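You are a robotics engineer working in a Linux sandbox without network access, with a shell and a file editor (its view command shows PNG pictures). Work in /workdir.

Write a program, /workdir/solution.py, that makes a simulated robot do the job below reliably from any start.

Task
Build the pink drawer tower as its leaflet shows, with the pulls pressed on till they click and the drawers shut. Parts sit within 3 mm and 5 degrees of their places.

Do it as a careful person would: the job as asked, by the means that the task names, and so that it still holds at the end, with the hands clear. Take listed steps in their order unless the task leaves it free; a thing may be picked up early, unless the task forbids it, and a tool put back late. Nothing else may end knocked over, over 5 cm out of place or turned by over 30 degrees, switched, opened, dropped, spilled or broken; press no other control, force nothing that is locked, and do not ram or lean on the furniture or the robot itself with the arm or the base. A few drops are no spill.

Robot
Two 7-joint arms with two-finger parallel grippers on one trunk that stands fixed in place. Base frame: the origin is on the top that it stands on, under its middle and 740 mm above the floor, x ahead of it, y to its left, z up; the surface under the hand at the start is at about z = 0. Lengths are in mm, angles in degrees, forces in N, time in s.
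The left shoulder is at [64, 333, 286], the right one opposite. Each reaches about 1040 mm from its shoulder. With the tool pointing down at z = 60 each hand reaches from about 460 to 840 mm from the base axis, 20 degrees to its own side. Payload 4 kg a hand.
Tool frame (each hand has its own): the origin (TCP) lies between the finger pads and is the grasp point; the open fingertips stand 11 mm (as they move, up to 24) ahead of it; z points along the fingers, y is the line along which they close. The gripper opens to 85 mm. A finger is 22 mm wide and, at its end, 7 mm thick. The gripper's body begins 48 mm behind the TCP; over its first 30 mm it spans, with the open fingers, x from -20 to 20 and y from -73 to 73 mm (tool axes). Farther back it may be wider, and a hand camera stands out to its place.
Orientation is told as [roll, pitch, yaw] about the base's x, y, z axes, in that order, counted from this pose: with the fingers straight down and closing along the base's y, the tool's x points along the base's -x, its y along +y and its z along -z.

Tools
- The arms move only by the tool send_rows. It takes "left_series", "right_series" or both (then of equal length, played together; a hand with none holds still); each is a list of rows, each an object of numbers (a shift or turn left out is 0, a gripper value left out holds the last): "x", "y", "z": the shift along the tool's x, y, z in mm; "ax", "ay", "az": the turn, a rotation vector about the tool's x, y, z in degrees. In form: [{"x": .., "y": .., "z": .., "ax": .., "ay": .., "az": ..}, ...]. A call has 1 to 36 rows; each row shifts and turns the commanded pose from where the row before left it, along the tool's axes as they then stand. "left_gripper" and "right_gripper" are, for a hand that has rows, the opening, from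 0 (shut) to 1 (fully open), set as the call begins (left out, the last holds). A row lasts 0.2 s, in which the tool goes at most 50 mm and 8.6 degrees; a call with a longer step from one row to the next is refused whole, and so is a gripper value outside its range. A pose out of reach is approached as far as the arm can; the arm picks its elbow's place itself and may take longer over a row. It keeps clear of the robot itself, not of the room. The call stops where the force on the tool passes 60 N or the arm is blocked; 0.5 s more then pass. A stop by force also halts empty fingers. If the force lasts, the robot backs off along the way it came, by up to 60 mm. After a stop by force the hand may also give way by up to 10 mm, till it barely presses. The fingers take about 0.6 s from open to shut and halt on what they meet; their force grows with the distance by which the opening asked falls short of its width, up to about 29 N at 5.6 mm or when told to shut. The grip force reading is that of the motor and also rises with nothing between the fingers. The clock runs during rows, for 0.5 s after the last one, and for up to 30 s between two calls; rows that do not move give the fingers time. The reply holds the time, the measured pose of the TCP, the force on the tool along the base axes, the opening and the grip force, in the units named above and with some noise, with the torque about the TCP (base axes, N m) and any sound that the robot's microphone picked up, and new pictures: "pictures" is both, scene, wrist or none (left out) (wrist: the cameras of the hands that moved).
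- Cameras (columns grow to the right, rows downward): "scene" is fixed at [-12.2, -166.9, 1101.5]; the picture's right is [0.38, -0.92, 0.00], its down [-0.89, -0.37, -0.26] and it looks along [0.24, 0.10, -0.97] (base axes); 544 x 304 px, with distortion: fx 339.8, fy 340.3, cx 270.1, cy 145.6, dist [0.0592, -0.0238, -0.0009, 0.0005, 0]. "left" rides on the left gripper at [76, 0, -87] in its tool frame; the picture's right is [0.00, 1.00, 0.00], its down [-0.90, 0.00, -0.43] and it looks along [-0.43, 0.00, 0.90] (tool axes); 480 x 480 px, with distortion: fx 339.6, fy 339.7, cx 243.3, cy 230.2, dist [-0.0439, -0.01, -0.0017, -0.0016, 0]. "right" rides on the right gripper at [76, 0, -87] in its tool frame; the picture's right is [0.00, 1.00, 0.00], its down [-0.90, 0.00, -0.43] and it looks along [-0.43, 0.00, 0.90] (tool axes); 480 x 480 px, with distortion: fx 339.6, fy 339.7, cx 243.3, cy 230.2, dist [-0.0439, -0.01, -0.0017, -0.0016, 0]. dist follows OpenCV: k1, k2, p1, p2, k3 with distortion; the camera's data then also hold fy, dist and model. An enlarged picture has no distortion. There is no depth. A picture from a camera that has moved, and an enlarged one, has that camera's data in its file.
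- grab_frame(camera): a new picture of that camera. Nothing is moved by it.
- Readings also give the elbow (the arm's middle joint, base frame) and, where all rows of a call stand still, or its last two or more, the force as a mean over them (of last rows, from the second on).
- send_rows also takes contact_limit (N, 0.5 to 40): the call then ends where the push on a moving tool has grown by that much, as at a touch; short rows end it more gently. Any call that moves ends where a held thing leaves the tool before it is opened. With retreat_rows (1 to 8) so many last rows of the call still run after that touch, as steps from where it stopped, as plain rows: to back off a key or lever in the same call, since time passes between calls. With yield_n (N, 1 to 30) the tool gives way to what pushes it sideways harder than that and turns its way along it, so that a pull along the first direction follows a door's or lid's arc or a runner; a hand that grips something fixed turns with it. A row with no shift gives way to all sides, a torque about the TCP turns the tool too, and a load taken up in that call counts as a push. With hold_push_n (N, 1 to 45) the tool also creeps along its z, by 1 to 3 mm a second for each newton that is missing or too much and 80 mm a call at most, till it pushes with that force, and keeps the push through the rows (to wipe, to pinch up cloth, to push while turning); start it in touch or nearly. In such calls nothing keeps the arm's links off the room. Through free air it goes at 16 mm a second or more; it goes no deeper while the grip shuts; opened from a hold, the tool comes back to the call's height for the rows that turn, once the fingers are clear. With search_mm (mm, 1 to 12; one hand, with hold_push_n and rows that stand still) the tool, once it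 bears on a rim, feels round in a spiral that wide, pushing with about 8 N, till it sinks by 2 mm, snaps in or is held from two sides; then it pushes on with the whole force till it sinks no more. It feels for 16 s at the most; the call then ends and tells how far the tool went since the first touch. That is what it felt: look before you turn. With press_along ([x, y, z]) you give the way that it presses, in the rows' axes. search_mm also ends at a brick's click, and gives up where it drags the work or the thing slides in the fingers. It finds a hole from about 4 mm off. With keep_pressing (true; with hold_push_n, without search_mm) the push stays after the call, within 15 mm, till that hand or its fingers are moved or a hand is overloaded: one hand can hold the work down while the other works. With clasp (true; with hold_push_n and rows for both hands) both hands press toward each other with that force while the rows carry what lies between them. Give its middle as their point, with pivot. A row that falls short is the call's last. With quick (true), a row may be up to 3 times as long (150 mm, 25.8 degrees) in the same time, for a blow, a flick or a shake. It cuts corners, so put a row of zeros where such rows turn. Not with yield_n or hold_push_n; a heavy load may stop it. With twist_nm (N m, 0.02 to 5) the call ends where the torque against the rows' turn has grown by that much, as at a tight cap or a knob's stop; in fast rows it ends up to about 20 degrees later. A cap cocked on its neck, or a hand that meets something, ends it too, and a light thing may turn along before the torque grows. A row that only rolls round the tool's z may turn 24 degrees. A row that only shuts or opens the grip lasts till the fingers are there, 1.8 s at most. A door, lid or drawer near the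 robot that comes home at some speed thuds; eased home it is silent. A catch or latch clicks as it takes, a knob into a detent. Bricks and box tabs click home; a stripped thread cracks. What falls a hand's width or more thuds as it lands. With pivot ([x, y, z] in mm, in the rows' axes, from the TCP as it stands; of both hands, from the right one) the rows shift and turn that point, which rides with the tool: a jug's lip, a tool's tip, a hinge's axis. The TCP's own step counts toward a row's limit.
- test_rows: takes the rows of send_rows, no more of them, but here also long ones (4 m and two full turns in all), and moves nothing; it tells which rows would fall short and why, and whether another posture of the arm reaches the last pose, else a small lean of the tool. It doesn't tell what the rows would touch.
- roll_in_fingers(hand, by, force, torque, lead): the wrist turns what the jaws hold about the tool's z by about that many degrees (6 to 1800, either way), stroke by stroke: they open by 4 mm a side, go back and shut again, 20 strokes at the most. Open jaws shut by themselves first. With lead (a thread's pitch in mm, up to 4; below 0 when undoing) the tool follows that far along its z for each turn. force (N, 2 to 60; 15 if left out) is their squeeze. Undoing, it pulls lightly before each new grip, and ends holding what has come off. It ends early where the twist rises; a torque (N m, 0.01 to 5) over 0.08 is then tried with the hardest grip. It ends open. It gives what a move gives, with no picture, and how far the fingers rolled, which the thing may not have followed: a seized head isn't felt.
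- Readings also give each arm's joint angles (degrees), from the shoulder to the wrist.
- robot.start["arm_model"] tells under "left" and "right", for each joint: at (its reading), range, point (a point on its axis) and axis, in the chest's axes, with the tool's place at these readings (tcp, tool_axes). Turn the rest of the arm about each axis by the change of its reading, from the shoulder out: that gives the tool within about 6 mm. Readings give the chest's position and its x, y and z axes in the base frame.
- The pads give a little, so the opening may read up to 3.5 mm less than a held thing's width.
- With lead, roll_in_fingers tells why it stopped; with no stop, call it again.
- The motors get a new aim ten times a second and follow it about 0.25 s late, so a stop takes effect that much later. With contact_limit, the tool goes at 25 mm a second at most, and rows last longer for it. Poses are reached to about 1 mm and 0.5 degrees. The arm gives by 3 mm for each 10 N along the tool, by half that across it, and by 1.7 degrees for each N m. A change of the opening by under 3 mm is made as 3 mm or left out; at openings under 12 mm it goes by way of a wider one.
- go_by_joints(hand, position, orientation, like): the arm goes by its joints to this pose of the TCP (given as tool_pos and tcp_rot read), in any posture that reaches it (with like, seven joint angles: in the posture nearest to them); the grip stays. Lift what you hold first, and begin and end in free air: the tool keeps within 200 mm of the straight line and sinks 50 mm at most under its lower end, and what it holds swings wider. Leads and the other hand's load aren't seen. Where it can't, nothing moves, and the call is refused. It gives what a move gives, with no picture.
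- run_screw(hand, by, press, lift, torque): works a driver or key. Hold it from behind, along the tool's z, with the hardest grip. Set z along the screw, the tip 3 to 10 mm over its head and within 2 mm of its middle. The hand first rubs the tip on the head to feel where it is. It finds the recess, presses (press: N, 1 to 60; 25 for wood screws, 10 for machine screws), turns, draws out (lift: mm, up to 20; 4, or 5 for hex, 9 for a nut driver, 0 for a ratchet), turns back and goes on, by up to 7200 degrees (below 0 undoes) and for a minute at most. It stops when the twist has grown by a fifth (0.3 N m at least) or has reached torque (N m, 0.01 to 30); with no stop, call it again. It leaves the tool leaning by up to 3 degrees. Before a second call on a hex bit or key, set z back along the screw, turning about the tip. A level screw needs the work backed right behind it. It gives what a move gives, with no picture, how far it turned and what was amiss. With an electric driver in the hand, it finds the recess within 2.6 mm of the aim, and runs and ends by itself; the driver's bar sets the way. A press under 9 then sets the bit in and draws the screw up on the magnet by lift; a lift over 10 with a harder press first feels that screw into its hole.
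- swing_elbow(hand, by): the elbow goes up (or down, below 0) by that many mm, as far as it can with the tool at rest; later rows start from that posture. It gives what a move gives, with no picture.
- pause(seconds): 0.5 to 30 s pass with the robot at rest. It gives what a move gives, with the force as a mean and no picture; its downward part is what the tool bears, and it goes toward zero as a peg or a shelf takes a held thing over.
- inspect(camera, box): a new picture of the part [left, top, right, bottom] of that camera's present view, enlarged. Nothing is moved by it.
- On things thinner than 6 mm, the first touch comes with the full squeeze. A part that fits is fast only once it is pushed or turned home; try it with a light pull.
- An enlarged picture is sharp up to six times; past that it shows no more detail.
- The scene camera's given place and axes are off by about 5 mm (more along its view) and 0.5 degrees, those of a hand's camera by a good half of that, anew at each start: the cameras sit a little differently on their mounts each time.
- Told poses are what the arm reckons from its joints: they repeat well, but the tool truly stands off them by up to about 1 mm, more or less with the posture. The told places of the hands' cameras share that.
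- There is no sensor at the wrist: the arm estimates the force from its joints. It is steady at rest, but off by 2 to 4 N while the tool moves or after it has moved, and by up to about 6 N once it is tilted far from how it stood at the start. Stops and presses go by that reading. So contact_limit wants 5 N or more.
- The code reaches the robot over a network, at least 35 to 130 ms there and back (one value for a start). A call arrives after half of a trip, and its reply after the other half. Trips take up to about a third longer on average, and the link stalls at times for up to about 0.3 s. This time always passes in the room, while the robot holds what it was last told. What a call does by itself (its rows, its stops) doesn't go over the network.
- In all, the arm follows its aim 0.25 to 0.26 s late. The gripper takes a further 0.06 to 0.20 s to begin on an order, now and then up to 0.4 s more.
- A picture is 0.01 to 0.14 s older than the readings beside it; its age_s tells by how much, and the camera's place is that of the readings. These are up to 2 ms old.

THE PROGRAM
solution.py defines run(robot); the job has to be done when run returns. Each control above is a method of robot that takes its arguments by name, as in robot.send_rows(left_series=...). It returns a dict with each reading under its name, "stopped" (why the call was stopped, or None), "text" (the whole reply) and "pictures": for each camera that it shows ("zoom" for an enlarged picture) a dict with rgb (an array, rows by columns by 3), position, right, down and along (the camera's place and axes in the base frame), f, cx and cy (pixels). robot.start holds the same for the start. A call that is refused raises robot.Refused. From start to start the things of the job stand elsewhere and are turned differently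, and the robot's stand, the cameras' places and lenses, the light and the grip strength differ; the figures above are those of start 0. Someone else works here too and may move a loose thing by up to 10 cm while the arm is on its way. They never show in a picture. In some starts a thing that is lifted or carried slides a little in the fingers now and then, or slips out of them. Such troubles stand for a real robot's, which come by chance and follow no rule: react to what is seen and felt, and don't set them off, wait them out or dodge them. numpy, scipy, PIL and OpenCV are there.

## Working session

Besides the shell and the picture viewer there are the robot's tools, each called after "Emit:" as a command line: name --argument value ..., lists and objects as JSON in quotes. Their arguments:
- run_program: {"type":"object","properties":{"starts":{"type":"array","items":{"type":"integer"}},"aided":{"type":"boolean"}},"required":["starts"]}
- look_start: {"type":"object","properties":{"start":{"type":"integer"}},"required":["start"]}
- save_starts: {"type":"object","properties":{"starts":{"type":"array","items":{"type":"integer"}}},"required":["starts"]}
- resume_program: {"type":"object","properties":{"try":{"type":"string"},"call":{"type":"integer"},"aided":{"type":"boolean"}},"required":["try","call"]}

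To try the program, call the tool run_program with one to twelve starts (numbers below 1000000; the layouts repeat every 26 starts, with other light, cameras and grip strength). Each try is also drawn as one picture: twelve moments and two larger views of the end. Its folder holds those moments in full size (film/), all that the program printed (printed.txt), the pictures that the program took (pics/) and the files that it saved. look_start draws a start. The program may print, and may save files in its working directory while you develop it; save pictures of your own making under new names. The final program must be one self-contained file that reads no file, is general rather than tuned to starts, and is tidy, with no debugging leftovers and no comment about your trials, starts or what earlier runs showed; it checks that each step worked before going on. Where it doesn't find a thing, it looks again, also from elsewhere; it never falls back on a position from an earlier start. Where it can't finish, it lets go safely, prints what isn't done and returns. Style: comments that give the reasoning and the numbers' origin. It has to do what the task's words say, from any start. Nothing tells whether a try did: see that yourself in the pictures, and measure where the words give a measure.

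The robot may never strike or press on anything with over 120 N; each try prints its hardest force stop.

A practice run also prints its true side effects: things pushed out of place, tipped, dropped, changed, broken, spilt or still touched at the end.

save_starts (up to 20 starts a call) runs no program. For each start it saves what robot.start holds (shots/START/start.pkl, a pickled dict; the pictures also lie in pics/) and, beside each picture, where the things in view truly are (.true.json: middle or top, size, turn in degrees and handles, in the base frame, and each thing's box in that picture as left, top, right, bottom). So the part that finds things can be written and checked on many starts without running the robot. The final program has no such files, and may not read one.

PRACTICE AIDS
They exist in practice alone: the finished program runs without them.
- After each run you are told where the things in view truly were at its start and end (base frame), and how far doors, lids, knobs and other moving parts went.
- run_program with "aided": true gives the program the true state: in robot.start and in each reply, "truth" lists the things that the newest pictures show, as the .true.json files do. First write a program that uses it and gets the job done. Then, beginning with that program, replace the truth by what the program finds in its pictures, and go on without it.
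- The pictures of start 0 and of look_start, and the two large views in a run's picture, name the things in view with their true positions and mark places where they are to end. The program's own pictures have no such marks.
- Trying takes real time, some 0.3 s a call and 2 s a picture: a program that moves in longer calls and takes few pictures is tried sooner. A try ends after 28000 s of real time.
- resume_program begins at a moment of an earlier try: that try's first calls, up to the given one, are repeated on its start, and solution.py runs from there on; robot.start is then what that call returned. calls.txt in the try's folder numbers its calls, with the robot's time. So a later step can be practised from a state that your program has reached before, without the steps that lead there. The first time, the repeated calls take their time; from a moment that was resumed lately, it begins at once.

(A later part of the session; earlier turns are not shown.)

```bash
cd /workdir && wc -l src/* && cat src/66_track.py
```

```text
    22 src/00_head.py
    94 src/10_frames.py
   228 src/20_shapes.py
   380 src/30_vision.py
   328 src/40_robot.py
   208 src/45_find.py
   182 src/50_world.py
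   114 src/52_hunt.py
   210 src/55_grips.py
   173 src/60_travel.py
   128 src/65_survey.py
   310 src/66_track.py
   155 src/70_hands.py
   243 src/80_job.py
   119 src/90_dev.py
  2894 total


# ------------------------------------------------------------------ close looks

# The share of a part's edges that a close look finds: over SURE if it is there, and over CLEAR only if it also lies as supposed.
SURE, CLEAR = 0.4, 0.58


def fit_held(part, prior, pads, picture, others):
    """Fits a part between the `pads`, which leave it free only to slide and to turn about their line."""
    def trial(by, spread, spans, count):
        slide = shift(*pads[:3, :3] @ by)
        return best_fit(part.members, slide @ prior, [picture], spread, others, slide @ pads, spans, count)

    fit = trial([0, 0, 0], (1.3, 1, 1.5, 1, 4, 1), {0: (1, 1), 1: (1.5, 0.75), 2: (1, 1)}, 2)
    y = np.clip(apply(inv(pads) @ fit.pose @ inv(prior), pads[:3, 3])[1], -1.5, 1.5)
    # Things behind the part have edges too, so the less likely a slide and the less is seen, the better it has to fit.
    # Most slides go straight down.
    for gain, by, spread, spans in (
            (0.45, [0, y, 7], (1.2, 0.6, 8, 1, 3, 1), {0: (3, 1), 2: (12, 1), 4: (4, 2)}),
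            (0.9, [0, y, 0], (4, 0.6, 4, 1, 6, 1), {0: (8, 1), 2: (8, 1), 4: (12, 2)}),
            (1.5, [0, y, 0], (9, 0.6, 9, 1, 15, 1), {0: (24, 1.5), 2: (18, 1.5), 4: (28, 3)})):
        if gain < 1 or fit.match < SURE:
            slid = trial(by, spread, spans, 4)
            if slid.match - fit.match + (fit.oddness - slid.oddness) / 40 > gain / np.sqrt(max(slid.seen, 20)):
                fit = slid
    return fit


class Watch:
    """Measures parts from near by, and finds again those that have gone."""

    def __init__(self, scout):
        self.scout, self.pilot, self.world, self.rig = scout, scout.pilot, scout.world, scout.rig

    def lookout(self, arm, tool, parts, least, spot):
        """Takes the hand, turned as `tool`, to a place near that pose and at least so much higher,
        from which the parts' edges best tell where the `spot` is."""
        terrain, pose, others = self.world.terrain(tool[:3, 3], 500, 2.0), parts[0].pose, self.world.solids(parts)
        away = unit((tool[:3, :3] @ [-1, 0, -0.3]) * [1, 1, 0])
        back = unit(Z - tool[:3, 2])
        offsets = np.array([a * away + b * np.cross(Z, away) + c * back / back[2]
                            for a in (-35, 0, 35, 70, 105) for b in (-80, -40, 0, 40, 80) for c in least + np.array([0, 40, 85])])
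        poses = np.array([shift(*offset) @ tool for offset in offsets])
        views = np.array([arm.foresee(at) for at in poses])
        fit = (terrain.headroom(poses, arm.points, 6) > arm.air - 3) & (self.world.reach(arm, poses)[1] > 3)
        fit &= [view.within(view.project(spot + 20 * np.r_[np.eye(3)[:2], -np.eye(3)[:2]])).all() for view in views]
        doubts = []
        for offset, view in zip(offsets[fit], views[fit]):
            o = Outline(members_of(parts, pose), pose, view, others)
            J = o.gradient(pose, flat(*spot))
            # An edge that is far from the spot tells less: the part may lean, and the camera's errors grow across its view.
            trust = 0.5 * o.firmness / (1 + (norm(apply(pose, o.points) - spot) / 50) ** 2)
            H = J.T * trust @ J + np.diag(1 / np.square([5, 5, 2, 0.5, 0.5, 5]))
            # A degree of turn counts as a millimetre, and the arm errs by about 1 mm in 500 on its way from there.
            doubts.append(np.diag(np.linalg.inv(H)) @ [1, 1, 0.3, 0, 0, 1] + (norm(offset) / 500) ** 2)
        for k in np.argsort(doubts)[:3]:
            log('    lookout', np.round(offsets[fit][k]), round(doubts[k] ** 0.5, 2))  # dev
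            with contextlib.suppress(NoWay):
                return self.pilot.go(arm, poses[fit][k], tool)
        self.pilot.go(arm, self.pilot.above(arm, tool, least + 30), tool)

    def refit(self, part, pictures, loose=False):
        """The best fit of close pictures to a part that lies as it did, or nearly so if it is `loose`."""
        others = self.world.solids([part])
        angle = 24 if part.kind == 'pull' else 6
        fits = [fit_resting(p, pictures, others, 8, angle, (4, 15) if loose else (0.6, 0.2), 2) for p in turnings(part)]
        fit = max(fits, key=merit)
        log_fit('see_' + part.kind, fit)  # dev
        log('    merits', [round(merit(f)) for f in fits], 'moved', np.round(six_of(inv(part.pose) @ fit.pose), 1))  # dev
        return fit

    def study(self, part, arms=None):
        """Two close looks from different sides, which tell how a part lies even if it leans on something or has fallen over.
        Returns whether it is there."""
        pictures, poses, arms = [], [], arms or self.rig.free_arms
        while len(poses) < 2:
            arm = self.pilot.view(arms, part.middle, 150 + part.shape.radius, unlike=poses, slant=18)
            if arm is None:
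                break
            arms = [arm]
            poses.append(arm.pose)
            pictures.append(look_at(arm, around(part)))
        return bool(pictures) and self.make_out(part, pictures)

    def make_out(self, part, pictures):
        """Tells from close pictures how a part lies: as it did, or else in whatever way fits them clearly better."""
        if part.kind in ('pull', 'cup') and len(pictures) == 2:  # only small parts are enlarged so much that the views disagree
            pictures = [picture.halved() for picture in pictures]
            reconcile(pictures, part.shape.colour, part.middle, part.shape.radius + 12)
        fit = self.refit(part, pictures, loose=True)
        if part.lost or fit.match < CLEAR:
            odd = fit_any(self.world, part, pictures, 15, [fit.pose])
            log_fit('any_' + part.kind, odd)  # dev
            log('    NOTE any', round(fit.merit), round(odd.merit), np.round(odd.pose[2], 2), round(odd.old, 2))  # dev
            fit = odd if part.lost or odd.merit > 1.2 * fit.merit and odd.match > fit.match else fit
        self.last = fit  # dev
        if fit.match > SURE:
            part.pose = fit.pose
            part.pose = settled(part, self.world.floor(part))
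        return fit.match > SURE

    def examine(self, part, arm, tool):
        """A look at a part on the way to taking it."""
        self.lookout(arm, tool, [part], 70, part.middle)
        fit = self.refit(part, [look_at(arm, around(part))])
        if fit.match > (SURE + CLEAR) / 2:
            part.pose = fit.pose
        elif not self.study(part, [arm]):
            part.lost = True
            raise Setback(f'a {part.kind} is not where it was')

    def recount(self, pictures):
        """Checks the loose parts that the pictures should show, for whatever moved one part may have moved more.
        Those that are missed are looked for in the same pictures, lying as such parts usually do."""
        world, missed = self.world, []
        for part in [p for p in world.loose if p.kind in KIT and len(best_views(pictures, p, 2)) == 2]:
            fit = fit_resting(part, best_views(pictures, part, 2), world.solids([part]))
            if fit.seen > 2 * part.shape.radius and fit.match < 0.3:
                log('    NOTE recount', part.kind, round(fit.match, 2))  # dev
                part.lost = True
                missed.append(part)
        for found in search({p.kind for p in missed}, pictures, [p for p in world.known() if p.kind in KIT]):
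            alike = [p for p in missed if p.lost and p.kind == found.kind]
            part = min(alike, key=lambda p: norm(p.middle - found.middle), default=None)
            if part and found.match > 0.5:
                log('  refound', part.kind, np.round(six_of(part.pose)), '->', np.round(six_of(found.pose)))  # dev
                part.pose, part.lost = found.pose, False
        self.scout.add_holders(pictures)

    def refind(self, part):
        """Looks for a part that isn't where it was: near by first, then all over the table. Returns whether it was found."""
        world, pictures, centre = self.world, [], np.r_[part.middle[:2], 0]
        last, refuted = Part(part.kind, shift(*centre[:2]) @ as_it_lies(part)), []
        nodes = sorted(self.scout.nodes, key=lambda n: norm(n - centre))
        for spots in ([centre, centre], nodes[:4], nodes[4:12], nodes[12:]):
            poses = []
            for spot in filter(world.relief.near_table, spots):
                arm = self.pilot.view(self.rig.free_arms, spot, 380, unlike=poses[-1:], slant=10)
                if arm:
                    poses.append(arm.pose)
                    pictures.append(arm.snap())
            if not poses:
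                continue
            self.recount(pictures)
            leads = search([part.kind], pictures, [p for p in world.known() if p.kind in KIT], rests=ALL_RESTS)
            views = best_views(pictures[-len(poses):], last, 2)
            if views:  # it may lean on something, or lie on the tower
                fit = fit_any(world, last, views, 100, [lead.pose for lead in leads])
                log('    NOTE stray', round(fit.match, 2), round(fit.old, 2), np.round(six_of(fit.pose)))  # dev
                leads = [Part(part.kind, fit.pose)] * int(fit.match > 0.33) + leads
            for lead in leads:
                if not any(map(lead.overlaps, refuted)):
                    part.pose = lead.pose
                    if self.study(part):
                        part.lost = False
                        self.scout.add_holders(pictures)
                        return True
                    refuted.append(lead)
            refuted = refuted[1:]  # the likeliest lead gets another chance
        part.pose = last.pose
        return False

    def in_hand(self, arm):
        """The held part's pose in the hand as a picture shows it, or None if it can't be made out."""
        part, prior = arm.held, arm.pose @ arm.grasp
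        picture = look_at(arm, apply(prior, corners(part.shape.bounds + [[-10], [10]])))
        picture.blinds = arm.blinds(arm.pose, load=False)
        fit = fit_held(part, prior, arm.pose @ shift(z=tip_ahead(arm.width) - 8), picture, self.world.solids())
        log_fit('hand_' + part.kind, fit)  # dev
        log('    slid', np.round(six_of(shift(z=8 - tip_ahead(arm.width)) @ inv(arm.pose) @ fit.pose @ inv(prior) @ arm.pose @ shift(z=tip_ahead(arm.width) - 8)), 2))  # dev
        return inv(arm.pose) @ fit.pose if fit.match > 0.28 else None

    def frame(self):
        """The tower's uppermost pink parts. All have a little play, so those lower down tell less about the next seat."""
        return [p for p in self.world.tower if p.shape.colour == 'pink'][-3:]

    def locate(self, pictures):
        """Measures where the tower stands now; it is light and slides at any touch."""
        base, frame = self.world.tower[0], self.frame()
        level = flat(*base.pose[:2, 3], 0, yaw_of(base.pose))
        fit = best_fit(members_of(frame, base.pose), level, pictures, (8, 8, 1, 0.25, 0.25, 8), self.world.solids(frame),
                       level @ shift(z=frame[-1].middle[2]), {0: (9, 1.5), 1: (9, 1.5), 5: (6, 1)})
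        log_fit('tower', fit)  # dev
        log('    tower moved', np.round(six_of(inv(base.pose @ shift(z=frame[-1].middle[2])) @ fit.pose @ shift(z=frame[-1].middle[2])), 2))  # dev
        if fit.seen < 80:
            return
        base.lost = fit.match < 0.33
        if base.lost:
            raise Setback('the tower is not where it was')
        self.world.move(base, fit.pose)

    def refind_tower(self):
        """Looks for the tower up to 12 cm and 45 degrees from where it stood."""
        world, base, frame = self.world, self.world.tower[0], self.frame()
        spot = frame[-1].middle
        arm = self.pilot.view(self.rig.free_arms, spot, 330)
        if arm is None:
            raise Setback('the tower is out of sight')
        members, pictures = members_of(frame, base.pose), [arm.snap()]
        loose = [p for p in world.loose if p.shape.colour == 'pink']
        fits = [best_fit(members, base.pose @ turn(Z, yaw), pictures, (150, 150, 1, 0.25, 0.25, 30), (), shift(*spot),
                         {0: (120, 4), 1: (120, 4), 5: (5, 5)}, 3) for yaw in range(-45, 46, 15)]
        fit = max((f for f in fits if not any(map(Part('base', f.pose).overlaps, loose))), key=merit, default=None)
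        if fit is None or fit.match < SURE:
            raise Setback('the tower is nowhere to be seen')
        log_fit('tower', fit)  # dev
        log('    NOTE tower refound', np.round(six_of(inv(base.pose) @ fit.pose), 1))  # dev
        world.move(base, fit.pose)
        base.lost = False

    def measure_drawer(self, drawer, pictures):
        """A drawer may be drawn out, and has a millimetre of play to either side. Returns whether it was seen."""
        base, riders = self.world.tower[0], self.world.built_in(drawer)
        centred = base.pose @ shift(*apply(inv(base.pose), drawer.pose[:3, 3]) * [0, 1, 1])
        fit = best_fit(members_of(riders, drawer.pose), centred, pictures, (0.5, 5, 0.2, 0.1, 0.1, 0.4),
                       self.world.solids(riders), centred, {1: (10, 1)})
        log_fit('host', fit)  # dev
        log('    drawer at', np.round(six_of(inv(base.pose) @ fit.pose), 2))  # dev
        if fit.match > 0.25:
            self.world.move(drawer, fit.pose)
        return fit.match > 0.25

    def sight(self, arm, seat):
        """Measures the held part and its seat from one place, so that the arm's and the camera's errors cancel."""
        host, spot = seat.host, seat.goal[:3, 3] + seat.entry * Z
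        self.lookout(arm, seat.goal @ inv(arm.grasp), [host] if host.kind == 'drawer' else self.frame(), seat.entry + 25, spot)
        grasp = self.in_hand(arm)
        if grasp is None:
            raise Setback(f'the {arm.held.kind} does not lie in the fingers as it should')
        arm.grasp = grasp
        pictures = [look_at(arm, np.vstack([around(p) for p in self.frame()]))]
        self.locate(pictures)
        if host.kind == 'drawer':
            near = seat.goal[:3, 3] + corners(np.array([[-25, -25, 0], [25, 25, 20]]))
            self.measure_drawer(host, pictures + [look_at(arm, near)])

    def realign(self, arm, seat):
        """Measures the seat again from where the held part has landed beside it; so near, all errors are the same for both."""
        host = seat.host
        group = self.world.built_in(host) if host.kind == 'drawer' else self.frame()
        fit = best_fit(members_of(group, host.pose), host.pose, [arm.snap()], (2, 2, 0.5, 0.1, 0.1, 0.5),
                       self.world.solids(group), seat.goal @ shift(z=seat.entry), {0: (3, 1), 1: (3, 1)})
        log_fit('realign', fit)  # dev
        log('    NOTE realign', np.round(seat.miss(fit.pose @ seat.place), 1), round(fit.match, 2), round(fit.seen))  # dev
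        if fit.match > SURE and fit.seen > 60:
            self.world.move(host, fit.pose)

    def sits(self, arm, part, seat):
        """Whether a picture shows the part in its seat. A plate hides the walls that it would be measured against,
        but its pegs leave it no play: if it lies level and low enough, it tells where the tower is."""
        plate, wide = part.kind in ('shelf', 'top'), [arm.snap()]
        if not plate:
            self.locate(wide)
        if seat.host.kind == 'drawer':
            self.measure_drawer(seat.host, wide)
        close = [look_at(arm, around(part))] if part.shape.radius < 20 else wide
        reach = 8 if plate else 3
        along = 0.3 if part.kind == 'divider' else reach  # a divider's ends are hidden, and the drawer's sides leave it no play
        fit = best_fit(part.members, seat.goal, close, (along, reach, 2, 2, 2, 3), self.world.solids([part]), seat.goal,
                       {0: (along, 1), 1: (reach, 1)}, 2)
        miss = seat.miss(fit.pose)
        log_fit('check_' + part.kind, fit)  # dev
        log('    CHECK', part.kind, np.round(miss, 2))  # dev
        if fit.match < SURE or norm(miss[:3] * [3 / reach, 3 / reach, 1]) > 2.8 or norm(miss[3:]) > 4:
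            return False
        if part.kind == 'pull':  # the pull of the storey below has much the same outline, but leaves the white lug bare
            lug = apply(seat.goal, [(x, -3.5, 0.5) for x in range(-7, 8)])
            uv = close[0].project(lug[~hidden(lug, close[0].pose[:3, 3], self.world.solids([part]))])
            if len(uv) and sample(close[0].colour('white') - close[0].colour('teal'), uv).mean() > 0:
                return False
        shifted = seat.goal @ flat(*miss[:2], 0, miss[5])
        if plate:
            self.world.move(seat.host, shifted @ inv(seat.place))
        part.pose = shifted if part.kind == 'drawer' else seat.goal
        return True

    def check(self, arm, part, seat):
        """Looks whether a part sits in its seat; a doubt gets more looks from other sides."""
        world, poses = self.world, []
        part.pose, part.seat = seat.goal, seat
        with contextlib.suppress(NoWay):
            self.lookout(arm, arm.aim, [part] + [seat.host] * (seat.host.kind == 'drawer'), 25, part.middle)
        while arm:
            with contextlib.suppress(Setback):
                if self.sits(arm, part, seat):
                    return
            poses.append(arm.pose)
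            arm = len(poses) < 3 and self.pilot.view(self.rig.free_arms, part.middle, 220, unlike=poses)
        part.seat, world.tower = None, [p for p in world.tower if p is not part]
        part.lost = not self.study(part)
        raise Setback(f'the {part.kind} does not sit right')

    def audit(self, arm):
        """Nothing holds the uppermost walls down, so a knock may have taken one off."""
        for wall in [p for p in self.frame() if p.kind == 'wall' and self.world.floor(p) < p.top - 12]:
            self.check(arm, wall, wall.seat)

    def face(self, drawer):
        """Measures a drawer from the front, for the parts above hide it."""
        poses = []
        while len(poses) < 3:
            arm = self.pilot.view(self.rig.arms, apply(drawer.pose, [0, -60, 20]), 220, poses, 35, drawer.pose[:3, 1])
            if arm is None:
                break
            poses.append(arm.pose)
            picture = arm.snap()
            self.locate([picture])
            if self.measure_drawer(drawer, [picture]):
                break
```

```bash
cd /workdir && cat src/70_hands.py src/80_job.py
```

```text
# ------------------------------------------------------------------ taking and putting

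TOUCH = 8.0  # N; the force reading wanders by up to 4 N while the arm moves

# A part that has come down to this height over its seat is well within its guides, and a pull's stem is in its hole.
GUIDED = dict(wall=3, drawer=6, pull=6, divider=12, shelf=4, top=4, cup=5)

# Where to try when a part lands beside its guides, whose chamfers take up about a millimetre. Each miss is measured,
# so the second try has the same aim.
PECKS = [(0, 0), (0, 0), (1.4, 0), (-1.4, 0), (0, 1.4), (0, -1.4), (1.7, 1.7), (-1.7, -1.7), (1.7, -1.7), (-1.7, 1.7)]


class Hands:
    """All that is done by touching."""

    def __init__(self, watch):
        self.watch, self.pilot, self.world, self.rig = watch, watch.pilot, watch.world, watch.world.rig

    def take(self, plan):
        arm, part, planned = plan.arm, plan.part, plan.part.pose
        self.watch.examine(part, arm, planned @ plan.grip)
        change = six_of(inv(planned) @ part.pose)
        if norm(change[:3]) > 6 or norm(change[3:]) > 10:
            raise Setback(f'the {part.kind} lies otherwise than planned for')
        tool = part.pose @ plan.grip
        near = drawn_back(tool)
        above = self.pilot.above(arm, near, 0)
        self.pilot.go(arm, above, tool)
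        arm.send([arm.aim] * 2, opening_for(plan.width))
        arm.settle(above, 0.6, 0.5)
        play = arm.aim @ inv(above)
        if arm.send([play @ near, play @ tool], contact_limit=TOUCH) and arm.pose[2, 3] > tool[2, 3] + 2:
            raise Setback(f'the fingers met something over the {part.kind}')
        if part.top - part.bottom < 6:  # so flat a thing is only caught with the fingertips on the table
            arm.slide(-5 * Z, 2, contact_limit=TOUCH - 2)
        else:
            arm.settle(tool, 0.7, 0.6)
        arm.fingers(0)
        # The opening reads up to 3.5 mm too little, and a pull that is taken askew may turn to a narrower side.
        least = 8 if part.kind == 'pull' else max(plan.width - 4, 0.4 * plan.width)
        if not least < arm.opening < plan.width + (1 if plan.seat.host else 2.5):
            arm.fingers(opening_for(plan.width))
            raise Setback(f'the fingers missed the {part.kind} or have it askew')
        # The fingers have centred the part between them.
        off = apply(inv(arm.pose), tool[:3, 3])
        arm.held, arm.width, arm.grasp = part, plan.width, shift(y=-off[1]) @ inv(arm.pose) @ part.pose
        if arm.slide(16 * Z, 4) or arm.line(self.pilot.above(arm, arm.aim, 10)):
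            raise Setback(f'the {part.kind} does not come free')

    def release(self, arm):
        arm.let_go()
        arm.fingers(opening_for(arm.width))
        near = drawn_back(arm.aim)
        arm.send([near, self.pilot.above(arm, near, 0)])

    def lower(self, arm, goal, hover, under=8.0):
        """Lowers the held part from `hover` mm over a pose till it touches."""
        if arm.settle(shift(z=hover) @ goal @ inv(arm.grasp)):
            arm.slide(-(hover + under) * Z, 3, contact_limit=TOUCH)
        log('    lowered', np.round(six_of(inv(goal) @ arm.pose @ arm.grasp), 2))  # dev

    def lay(self, arm, seat):
        """Lays the held part down on the table, and looks how it has come to rest."""
        part, tool = arm.held, seat.goal @ inv(arm.grasp)
        self.pilot.go(arm, self.pilot.above(arm, tool, 20), tool)
        grasp = self.watch.in_hand(arm)
        arm.grasp = arm.grasp if grasp is None else grasp
        arm.line(shift(z=10) @ seat.goal @ inv(arm.grasp), 12, contact_limit=TOUCH)
        self.lower(arm, seat.goal, 10, 10)
        self.release(arm)
        part.lost = not self.watch.study(part)

    def landing(self, arm, seat):
        """By how much a part that has been lowered misses its seat. The arm's reading is the finer measure,
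        but a part that lands on one corner turns in the pads at less force than the arm can feel."""
        felt, grasp = seat.miss(arm.pose @ arm.grasp), self.watch.in_hand(arm)
        if grasp is None or seat.miss(arm.pose @ grasp)[2] < -3.5:  # it can't have sunk into the tower
            return felt
        arm.grasp, seen = grasp, seat.miss(arm.pose @ grasp)
        return seen if norm(seen - felt) > 2.5 else felt

    def put(self, arm, seat, pecks):
        """Sets the held part into its seat in the tower."""
        kind, hover = arm.held.kind, seat.entry + 3
        self.watch.sight(arm, seat)
        # On the way down a pull has to clear the drawer's rim, and a drawer the stop behind it.
        out = shift(y=-6.0 * (kind == 'drawer'))
        tool = shift(z=hover) @ seat.goal @ out @ shift(y=-2.5 * (kind == 'pull')) @ inv(arm.grasp)
        self.pilot.go(arm, self.pilot.above(arm, tool, 12), shift(z=-hover) @ tool)
        if arm.line(tool, 6, contact_limit=TOUCH):
            raise Setback(f'something is in the way of the {kind}')
        self.rig.heard = ''
        for x, y in pecks:
            goal = seat.goal @ out @ shift(x, y)
            arm.line(shift(z=hover) @ goal @ inv(arm.grasp))
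            self.lower(arm, goal, hover)
            miss = self.landing(arm, seat)
            if not -6 < miss[2] < hover - 1 or norm(miss[3:]) > 6:
                raise Setback(f'the {kind} has turned in the fingers, or does not rest where it should')
            if miss[2] < GUIDED[kind] and (norm(miss[3:]) < 3 or kind == 'divider'):
                break
            self.watch.realign(arm, seat)
            arm.slide((hover - miss[2]) * Z)
        else:
            raise Setback(f'the {kind} does not go in')
        if kind == 'drawer':
            arm.slide(0.7 * Z)
            arm.slide((0.5 - seat.miss(arm.pose @ arm.grasp)[1]) * seat.goal[:3, 1], 2, contact_limit=TOUCH)
        self.release(arm)

    def fingertip(self, tips, way):
        """Takes a hand with shut fingers to the best of the poses `tips`, from which it is to push by `way`."""
        tools = np.array(tips) @ shift(z=-tip_ahead(0))
        terrain = self.world.terrain(tools[0, :3, 3], 360, 1.0)
        fit = terrain.headroom(tools, finger_points(0), 1) > 1
        fit &= np.minimum(*(terrain.headroom(shift(*at) @ tools, WRIST_POINTS, 8) for at in (0 * way, way))) > 6
        choices = [(cost + norm(rotvec(inv(arm.aim) @ tool)) / 400 + (arm in self.pilot.parked), arm, tool)
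                   for arm in self.rig.arms for cost, tool in zip(reach_cost(self.world, arm, tools)[fit], tools[fit])
                   if cost < np.inf]
        if not choices:
            raise Setback('no finger can get there')
        return min(choices, key=lambda choice: choice[0])[1:]

    def press(self, pull, seat):
        """Presses a pull home with the flat ends of the shut fingers. In a pinch it would tip the drawer forward,
        for its lug stands out over the edge; under a flat end it can't tip without rising."""
        spot = seat.goal @ shift(0, -8, pull.shape.bounds[1, 2] + 10)
        arm, tool = self.fingertip([spot @ tool_at(yaw, 0) for yaw in (90, -90)], -10 * Z)
        self.pilot.go(arm, self.pilot.above(arm, tool), tool)
        arm.fingers(0)
        arm.line(tool, 12)
        arm.settle(tool)
        arm.slide(-13 * Z, 3, contact_limit=TOUCH)
        while 'snap' not in self.rig.heard and arm.reading('force')[2] < 30 and arm.aim[2, 3] > tool[2, 3] - 25:
            if arm.slide(-2 * Z):
                break
        log('    pressed', np.round((arm.pose - tool)[:3, 3], 1), self.rig.heard)  # dev
        arm.line(self.pilot.above(arm, tool))

    def push_in(self, pull, by):
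        """Pushes a drawer in by its pull's nose, with the edge of the shut fingers' end."""
        nose = pull.pose @ shift(0, pull.shape.bounds[0, 1] - 6, 5)
        tips = [nose @ shift(y=-7.5 * abs(np.sin(np.radians(yaw)))) @ tool_at(90 + yaw, -lean) @ shift(11) @ turn(Z, side)
                for lean in (12, 22, 35, 50) for yaw in (0, -35, 35) for side in (0, 180)]
        way = (6 + by) * nose[:3, 1]
        arm, tool = self.fingertip(tips, way)
        self.pilot.go(arm, self.pilot.above(arm, tool), tool)
        arm.fingers(0)
        if not arm.line(tool, 12, contact_limit=TOUCH):
            arm.settle(tool)
            arm.slide(way, 2, contact_limit=TOUCH)
            arm.line(tool, 6)
        arm.line(self.pilot.above(arm, tool))


# ------------------------------------------------------------------ the job

# The leaflet's steps after the base.
STEPS = ['wall', 'wall', 'drawer', 'pull', 'divider', 'shelf'] * 2 + ['wall', 'wall', 'drawer', 'pull', 'divider', 'top', 'cup']


class Job:
    TRIES = 14

    def __init__(self, robot):
        self.rig = Rig(robot)
        self.world = World(self.rig)
        self.pilot = Pilot(self.world)
        self.scout = Scout(self.pilot)
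        self.watch = Watch(self.scout)
        self.hands = Hands(self.watch)
        self.tried = [[] for _ in STEPS]  # the plans for each step, one entry for each go

    def seats(self, step):
        """The seat of a step's part, once for each way round in which it fits."""
        tower, kind = self.world.tower, STEPS[step]
        floor = 9 + 42 * (step // 6)  # the base is 9 mm thick, a wall 34 mm high and a shelf 8 mm thick
        host = [p for p in tower if p.kind == 'drawer'][-1] if kind in ('pull', 'divider') else tower[0]
        place, entry, turns = dict(
            wall=(shift(PEG_X * (2 * (step % 2) - 1), 0, floor), 7, (0, 180)),
            drawer=(shift(0, -1, floor), 34, [0]),
            pull=(shift(0, -60, 14), 8.5, [0]),
            divider=(shift(0, 0, 4), 26, (0, 180)),
            shelf=(shift(0, 0, floor + 34), 15, [0]),
            top=(shift(0, 0, floor + 34), 15, [0]),
            cup=(shift(0, 22, floor - 3), 11, range(0, 360, 60)))[kind]
        return [Seat(place @ turn(Z, yaw), host, entry, step) for yaw in turns]

    @staticmethod
    def stops(spot, rests):
        return [Seat(flat(*spot, 0, yaw) @ rest) for rest in rests for yaw in range(0, 360, 60)]

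    def ways(self, part, seats, shunned):
        """Plans for a part, or None, by ever more roundabout ways: straight to its seat, by way of a stop,
        with a poor grip and a stop at which it is set upright, or just into the open as it lies."""
        world, kind = self.world, part.kind
        yield plan_move(world, part, grips_of(kind), seats, (), shunned)
        spots = list(itertools.islice(world.free_spots(part), 3))
        for spot in spots[:2]:
            yield plan_move(world, part, grips_of(kind), seats, self.stops(spot, STOPS[kind]), shunned)
        rests = STOPS[kind] + [lying(kind, turn(*way)) for way in HALFWAYS.get(kind, [])]
        if part.lies(ALL_RESTS):
            rests.append(as_it_lies(part))
        for spot in spots:
            yield plan_move(world, part, grips_of(kind, makeshift=True), seats, self.stops(spot, rests), shunned)
        grips = Grips.of(rough_grips(part)) if kind == 'pull' else grips_of(kind, makeshift=True)
        for spot in spots:
            yield plan_move(world, part, grips, self.stops(spot, [as_it_lies(part)]), (), shunned)

    def best_plan(self, parts, seats, shunned):
        """The cheapest plan for any of the parts, or None. Roundabout ways take long to plan, so a fair plan ends the search."""
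        best, ways = None, [self.ways(part, seats, shunned) for part in parts]
        for effort in range(9):
            for plan in filter(None, (next(way, None) for way in ways)):
                best = plan if best is None or plan.cost < best.cost else best
                if best.cost < 2:
                    return best
            if best and (best.cost < 5 or effort):
                return best
        return None

    def choose(self, kind, seats, shunned):
        """A plan for one of the loose parts of a kind. One that has fallen may lie in the way, or against the tower,
        so it goes first; those before the tower's front go next, to make room there."""
        world, base = self.world, self.world.tower[0]

        def at_tower(part):
            return np.all(abs(apply(inv(base.pose) @ part.pose, part.shape.hull)[:, :2]) < (56, 80), axis=1).any()

        parts = sorted((p for p in world.loose if p.kind == kind), key=lambda p: norm(p.middle - apply(base.pose, [0, -70, 0])))
        urgent = [p for p in parts if not p.lies(RESTS) or at_tower(p)]
        for cells, group in itertools.product(range(4), (urgent, [p for p in parts if p not in urgent])):
            with world.relief.shaved(group, cells):
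                plan = self.best_plan(group, seats, shunned)
            if plan:
                return plan
        for part in parts:  # it may have been seen wrongly
            part.lost = not self.watch.study(part)
        raise Setback(f'no {kind} can be brought to its place')

    def recover(self):
        """Gets the hands into free air, finds again what is lost and looks the tower over."""
        world = self.world
        for arm in self.rig.arms:
            self.pilot.rise(arm)
        near = [arm for arm in self.rig.arms if norm((arm.aim - world.tower[0].pose)[:2, 3]) < 130]
        if world.tower[0].lost:
            self.watch.refind_tower()
        self.find_lost()
        if near:
            self.watch.audit(near[0])

    def find_lost(self):
        for part in self.world.parts:
            if part.lost and not any(self.watch.refind(part) for _ in range(2)):
                raise Impasse(f'a {part.kind} is nowhere to be seen')

    def persist(self, action, *arguments):
        """Does something over again till it works."""
        for tries in range(self.TRIES):
            try:
                if tries:
                    self.recover()
                return action(*arguments)
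            except Setback as setback:
                log('SETBACK', setback)  # dev
                reason = setback
        raise Impasse(reason)

    def lay_aside(self, arm):
        """Lays the held part down in a way in which it rests, or else as it is turned now."""
        world, part, grip = self.world, arm.held, inv(arm.grasp)
        part.pose = arm.pose @ arm.grasp
        spots = list(itertools.islice(world.free_spots(part), 4))
        for rests in (STOPS[part.kind], [as_it_lies(part)]):
            stops = [stop for spot in spots for stop in self.stops(spot, rests)]
            tools = np.array([stop.goal @ grip for stop in stops]).reshape(-1, 4, 4)
            costs = reach_cost(world, arm, tools) + (lean_of(tools) / 35) ** 2
            for k in np.argsort(costs)[:12]:
                terrain = world.terrain(tools[k, :3, 3], 330, 1.0)
                wrist = terrain.headroom(tools[k], WRIST_POINTS, 8)
                fingers = terrain.headroom(tools[k], finger_points(arm.width), 4)
                if costs[k] < 5 and wrist > 6 and fingers > -4:
                    with contextlib.suppress(NoWay):
                        return self.hands.lay(arm, stops[k])
        raise Setback(f'there is no room to lay the {part.kind} down')

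    def open_steps(self):
        return sorted(set(range(len(STEPS))) - {part.seat.step for part in self.world.tower[1:]})

    def install(self):
        """Builds in the part of the first step that is open. One that is still in the hand gets up to three goes at its seat."""
        hands, step = self.hands, self.open_steps()[0]
        tried, seats = self.tried[step], self.seats(step)
        plan = tried[-1] if tried else None
        if plan and plan.seat.host and plan.arm.held is plan.part and sum(p is plan for p in tried) < 3:
            tried.append(plan)
        else:
            plan = None
            for arm in self.rig.arms:
                if arm.held:
                    self.lay_aside(arm)
        while not (plan and plan.seat.host):
            if len(tried) > 2 * self.TRIES or any(p.lost for p in self.world.parts):
                raise Setback(f'the {STEPS[step]} does not stay as it is laid down')
            plan = self.choose(STEPS[step], seats, tried)
            log('PLAN', plan.part.kind, np.round(plan.part.middle), plan.arm.name, 'width', plan.width, 'cost', round(plan.cost, 2), 'leans',  # dev
                round(lean_of(plan.part.pose @ plan.grip)), round(lean_of(plan.seat.goal @ plan.grip)), '' if plan.seat.host else f'STOP at {np.round(six_of(plan.seat.goal))}')  # dev
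            tried.append(plan)
            hands.take(plan)
            mishap(self, plan)  # dev
            if plan.seat.host is None:
                hands.lay(plan.arm, plan.seat)
        hands.put(plan.arm, plan.seat, PECKS[:4 * sum(p is plan for p in tried) - 2])
        if plan.part.kind == 'pull' and 'snap' not in self.rig.heard:
            hands.press(plan.part, plan.seat)
        self.watch.check(plan.arm, plan.part, plan.seat)
        self.world.tower[1:] = sorted(self.world.tower[1:] + [plan.part], key=lambda part: part.seat.step)
        if plan.part.kind == 'divider':  # the last look at this storey from above
            self.watch.audit(plan.arm)

    def shut(self, level, look):
        """Sees to it that a drawer is in as far as it goes."""
        drawer, pull = ([p for p in self.world.tower if p.kind == kind][level] for kind in ('drawer', 'pull'))
        for _ in range(4):
            if look:
                self.watch.face(drawer)
            out = -1 - apply(inv(self.world.tower[0].pose), drawer.pose[:3, 3])[1]
            log('    drawer', level, 'is out by', round(out, 2))  # dev
            if out < (2.3 if look else 1.5):  # from the front the measure is a millimetre less sure than from above
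                return
            self.hands.push_in(pull, out + 0.7)
            look = True
        raise Setback('a drawer does not shut')

    def prepare(self):
        """Finds the kit. The base, on which all else depends, and the small pulls get a close look."""
        world = self.world
        self.scout.survey()
        hands = np.mean([arm.chain.shoulder * [0, 1, 0] + 400 * X for arm in self.rig.arms], axis=0)
        while self.scout.missing():  # the search for a lost part also finds one that has fallen over
            kind = self.scout.missing()[0]
            part = Part(kind, shift(*hands) @ RESTS[kind][0])
            part.lost = True
            world.parts.append(part)
            self.find_lost()
            world.relief.clear_under(part)
        world.tower = [p for p in world.parts if p.kind == 'base']
        for part in [p for p in world.parts if p.kind in ('base', 'pull')]:
            self.persist(self.watch.study, part)

    def build(self):
        """Follows the leaflet. A knock may take a wall off and so open a step again, but not without end."""
        for _ in range(2 * len(STEPS)):
            checkpoint(self)  # dev
            if not self.open_steps():
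                break
            step = self.open_steps()[0]
            if STEPS[step] in ('shelf', 'top'):
                self.persist(self.shut, step // 6, False)
            self.persist(self.install)
        else:
            raise Impasse('the tower keeps coming apart')
        for level in range(3):
            self.persist(self.shut, level, True)

    def undone(self):
        steps = self.open_steps() if self.world.tower else range(len(STEPS))
        return [f'{STEPS[step]} (step {step + 1})' for step in steps] + ['shutting the drawers']

    def retire(self):
        """Lays down what is still held, on the spot if nowhere else, and parks the hands high over the table."""
        for arm in self.rig.arms:
            for _ in range(3):
                with contextlib.suppress(Setback):
                    self.pilot.rise(arm)
                    if arm.held:
                        self.lay_aside(arm)
            with contextlib.suppress(Setback):
                if arm.held:
                    arm.slide(-arm.aim[2, 3] * Z, 5, contact_limit=TOUCH)
                    self.hands.release(arm)
        for arm in sorted(self.rig.arms, key=lambda arm: arm not in self.pilot.parked):
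            with contextlib.suppress(Setback):
                self.pilot.make_way(arm, [arm.aim])


def run(robot):
    job = Job(robot)
    try:
        job.prepare()
        job.build()
        print('The tower is built: all parts were seen in their seats, and the drawers are shut.')
    except (Impasse, Setback, robot.Refused) as trouble:
        print(f'Given up, for {trouble}. Not done: {", ".join(job.undone())}.')
    job.retire()
```

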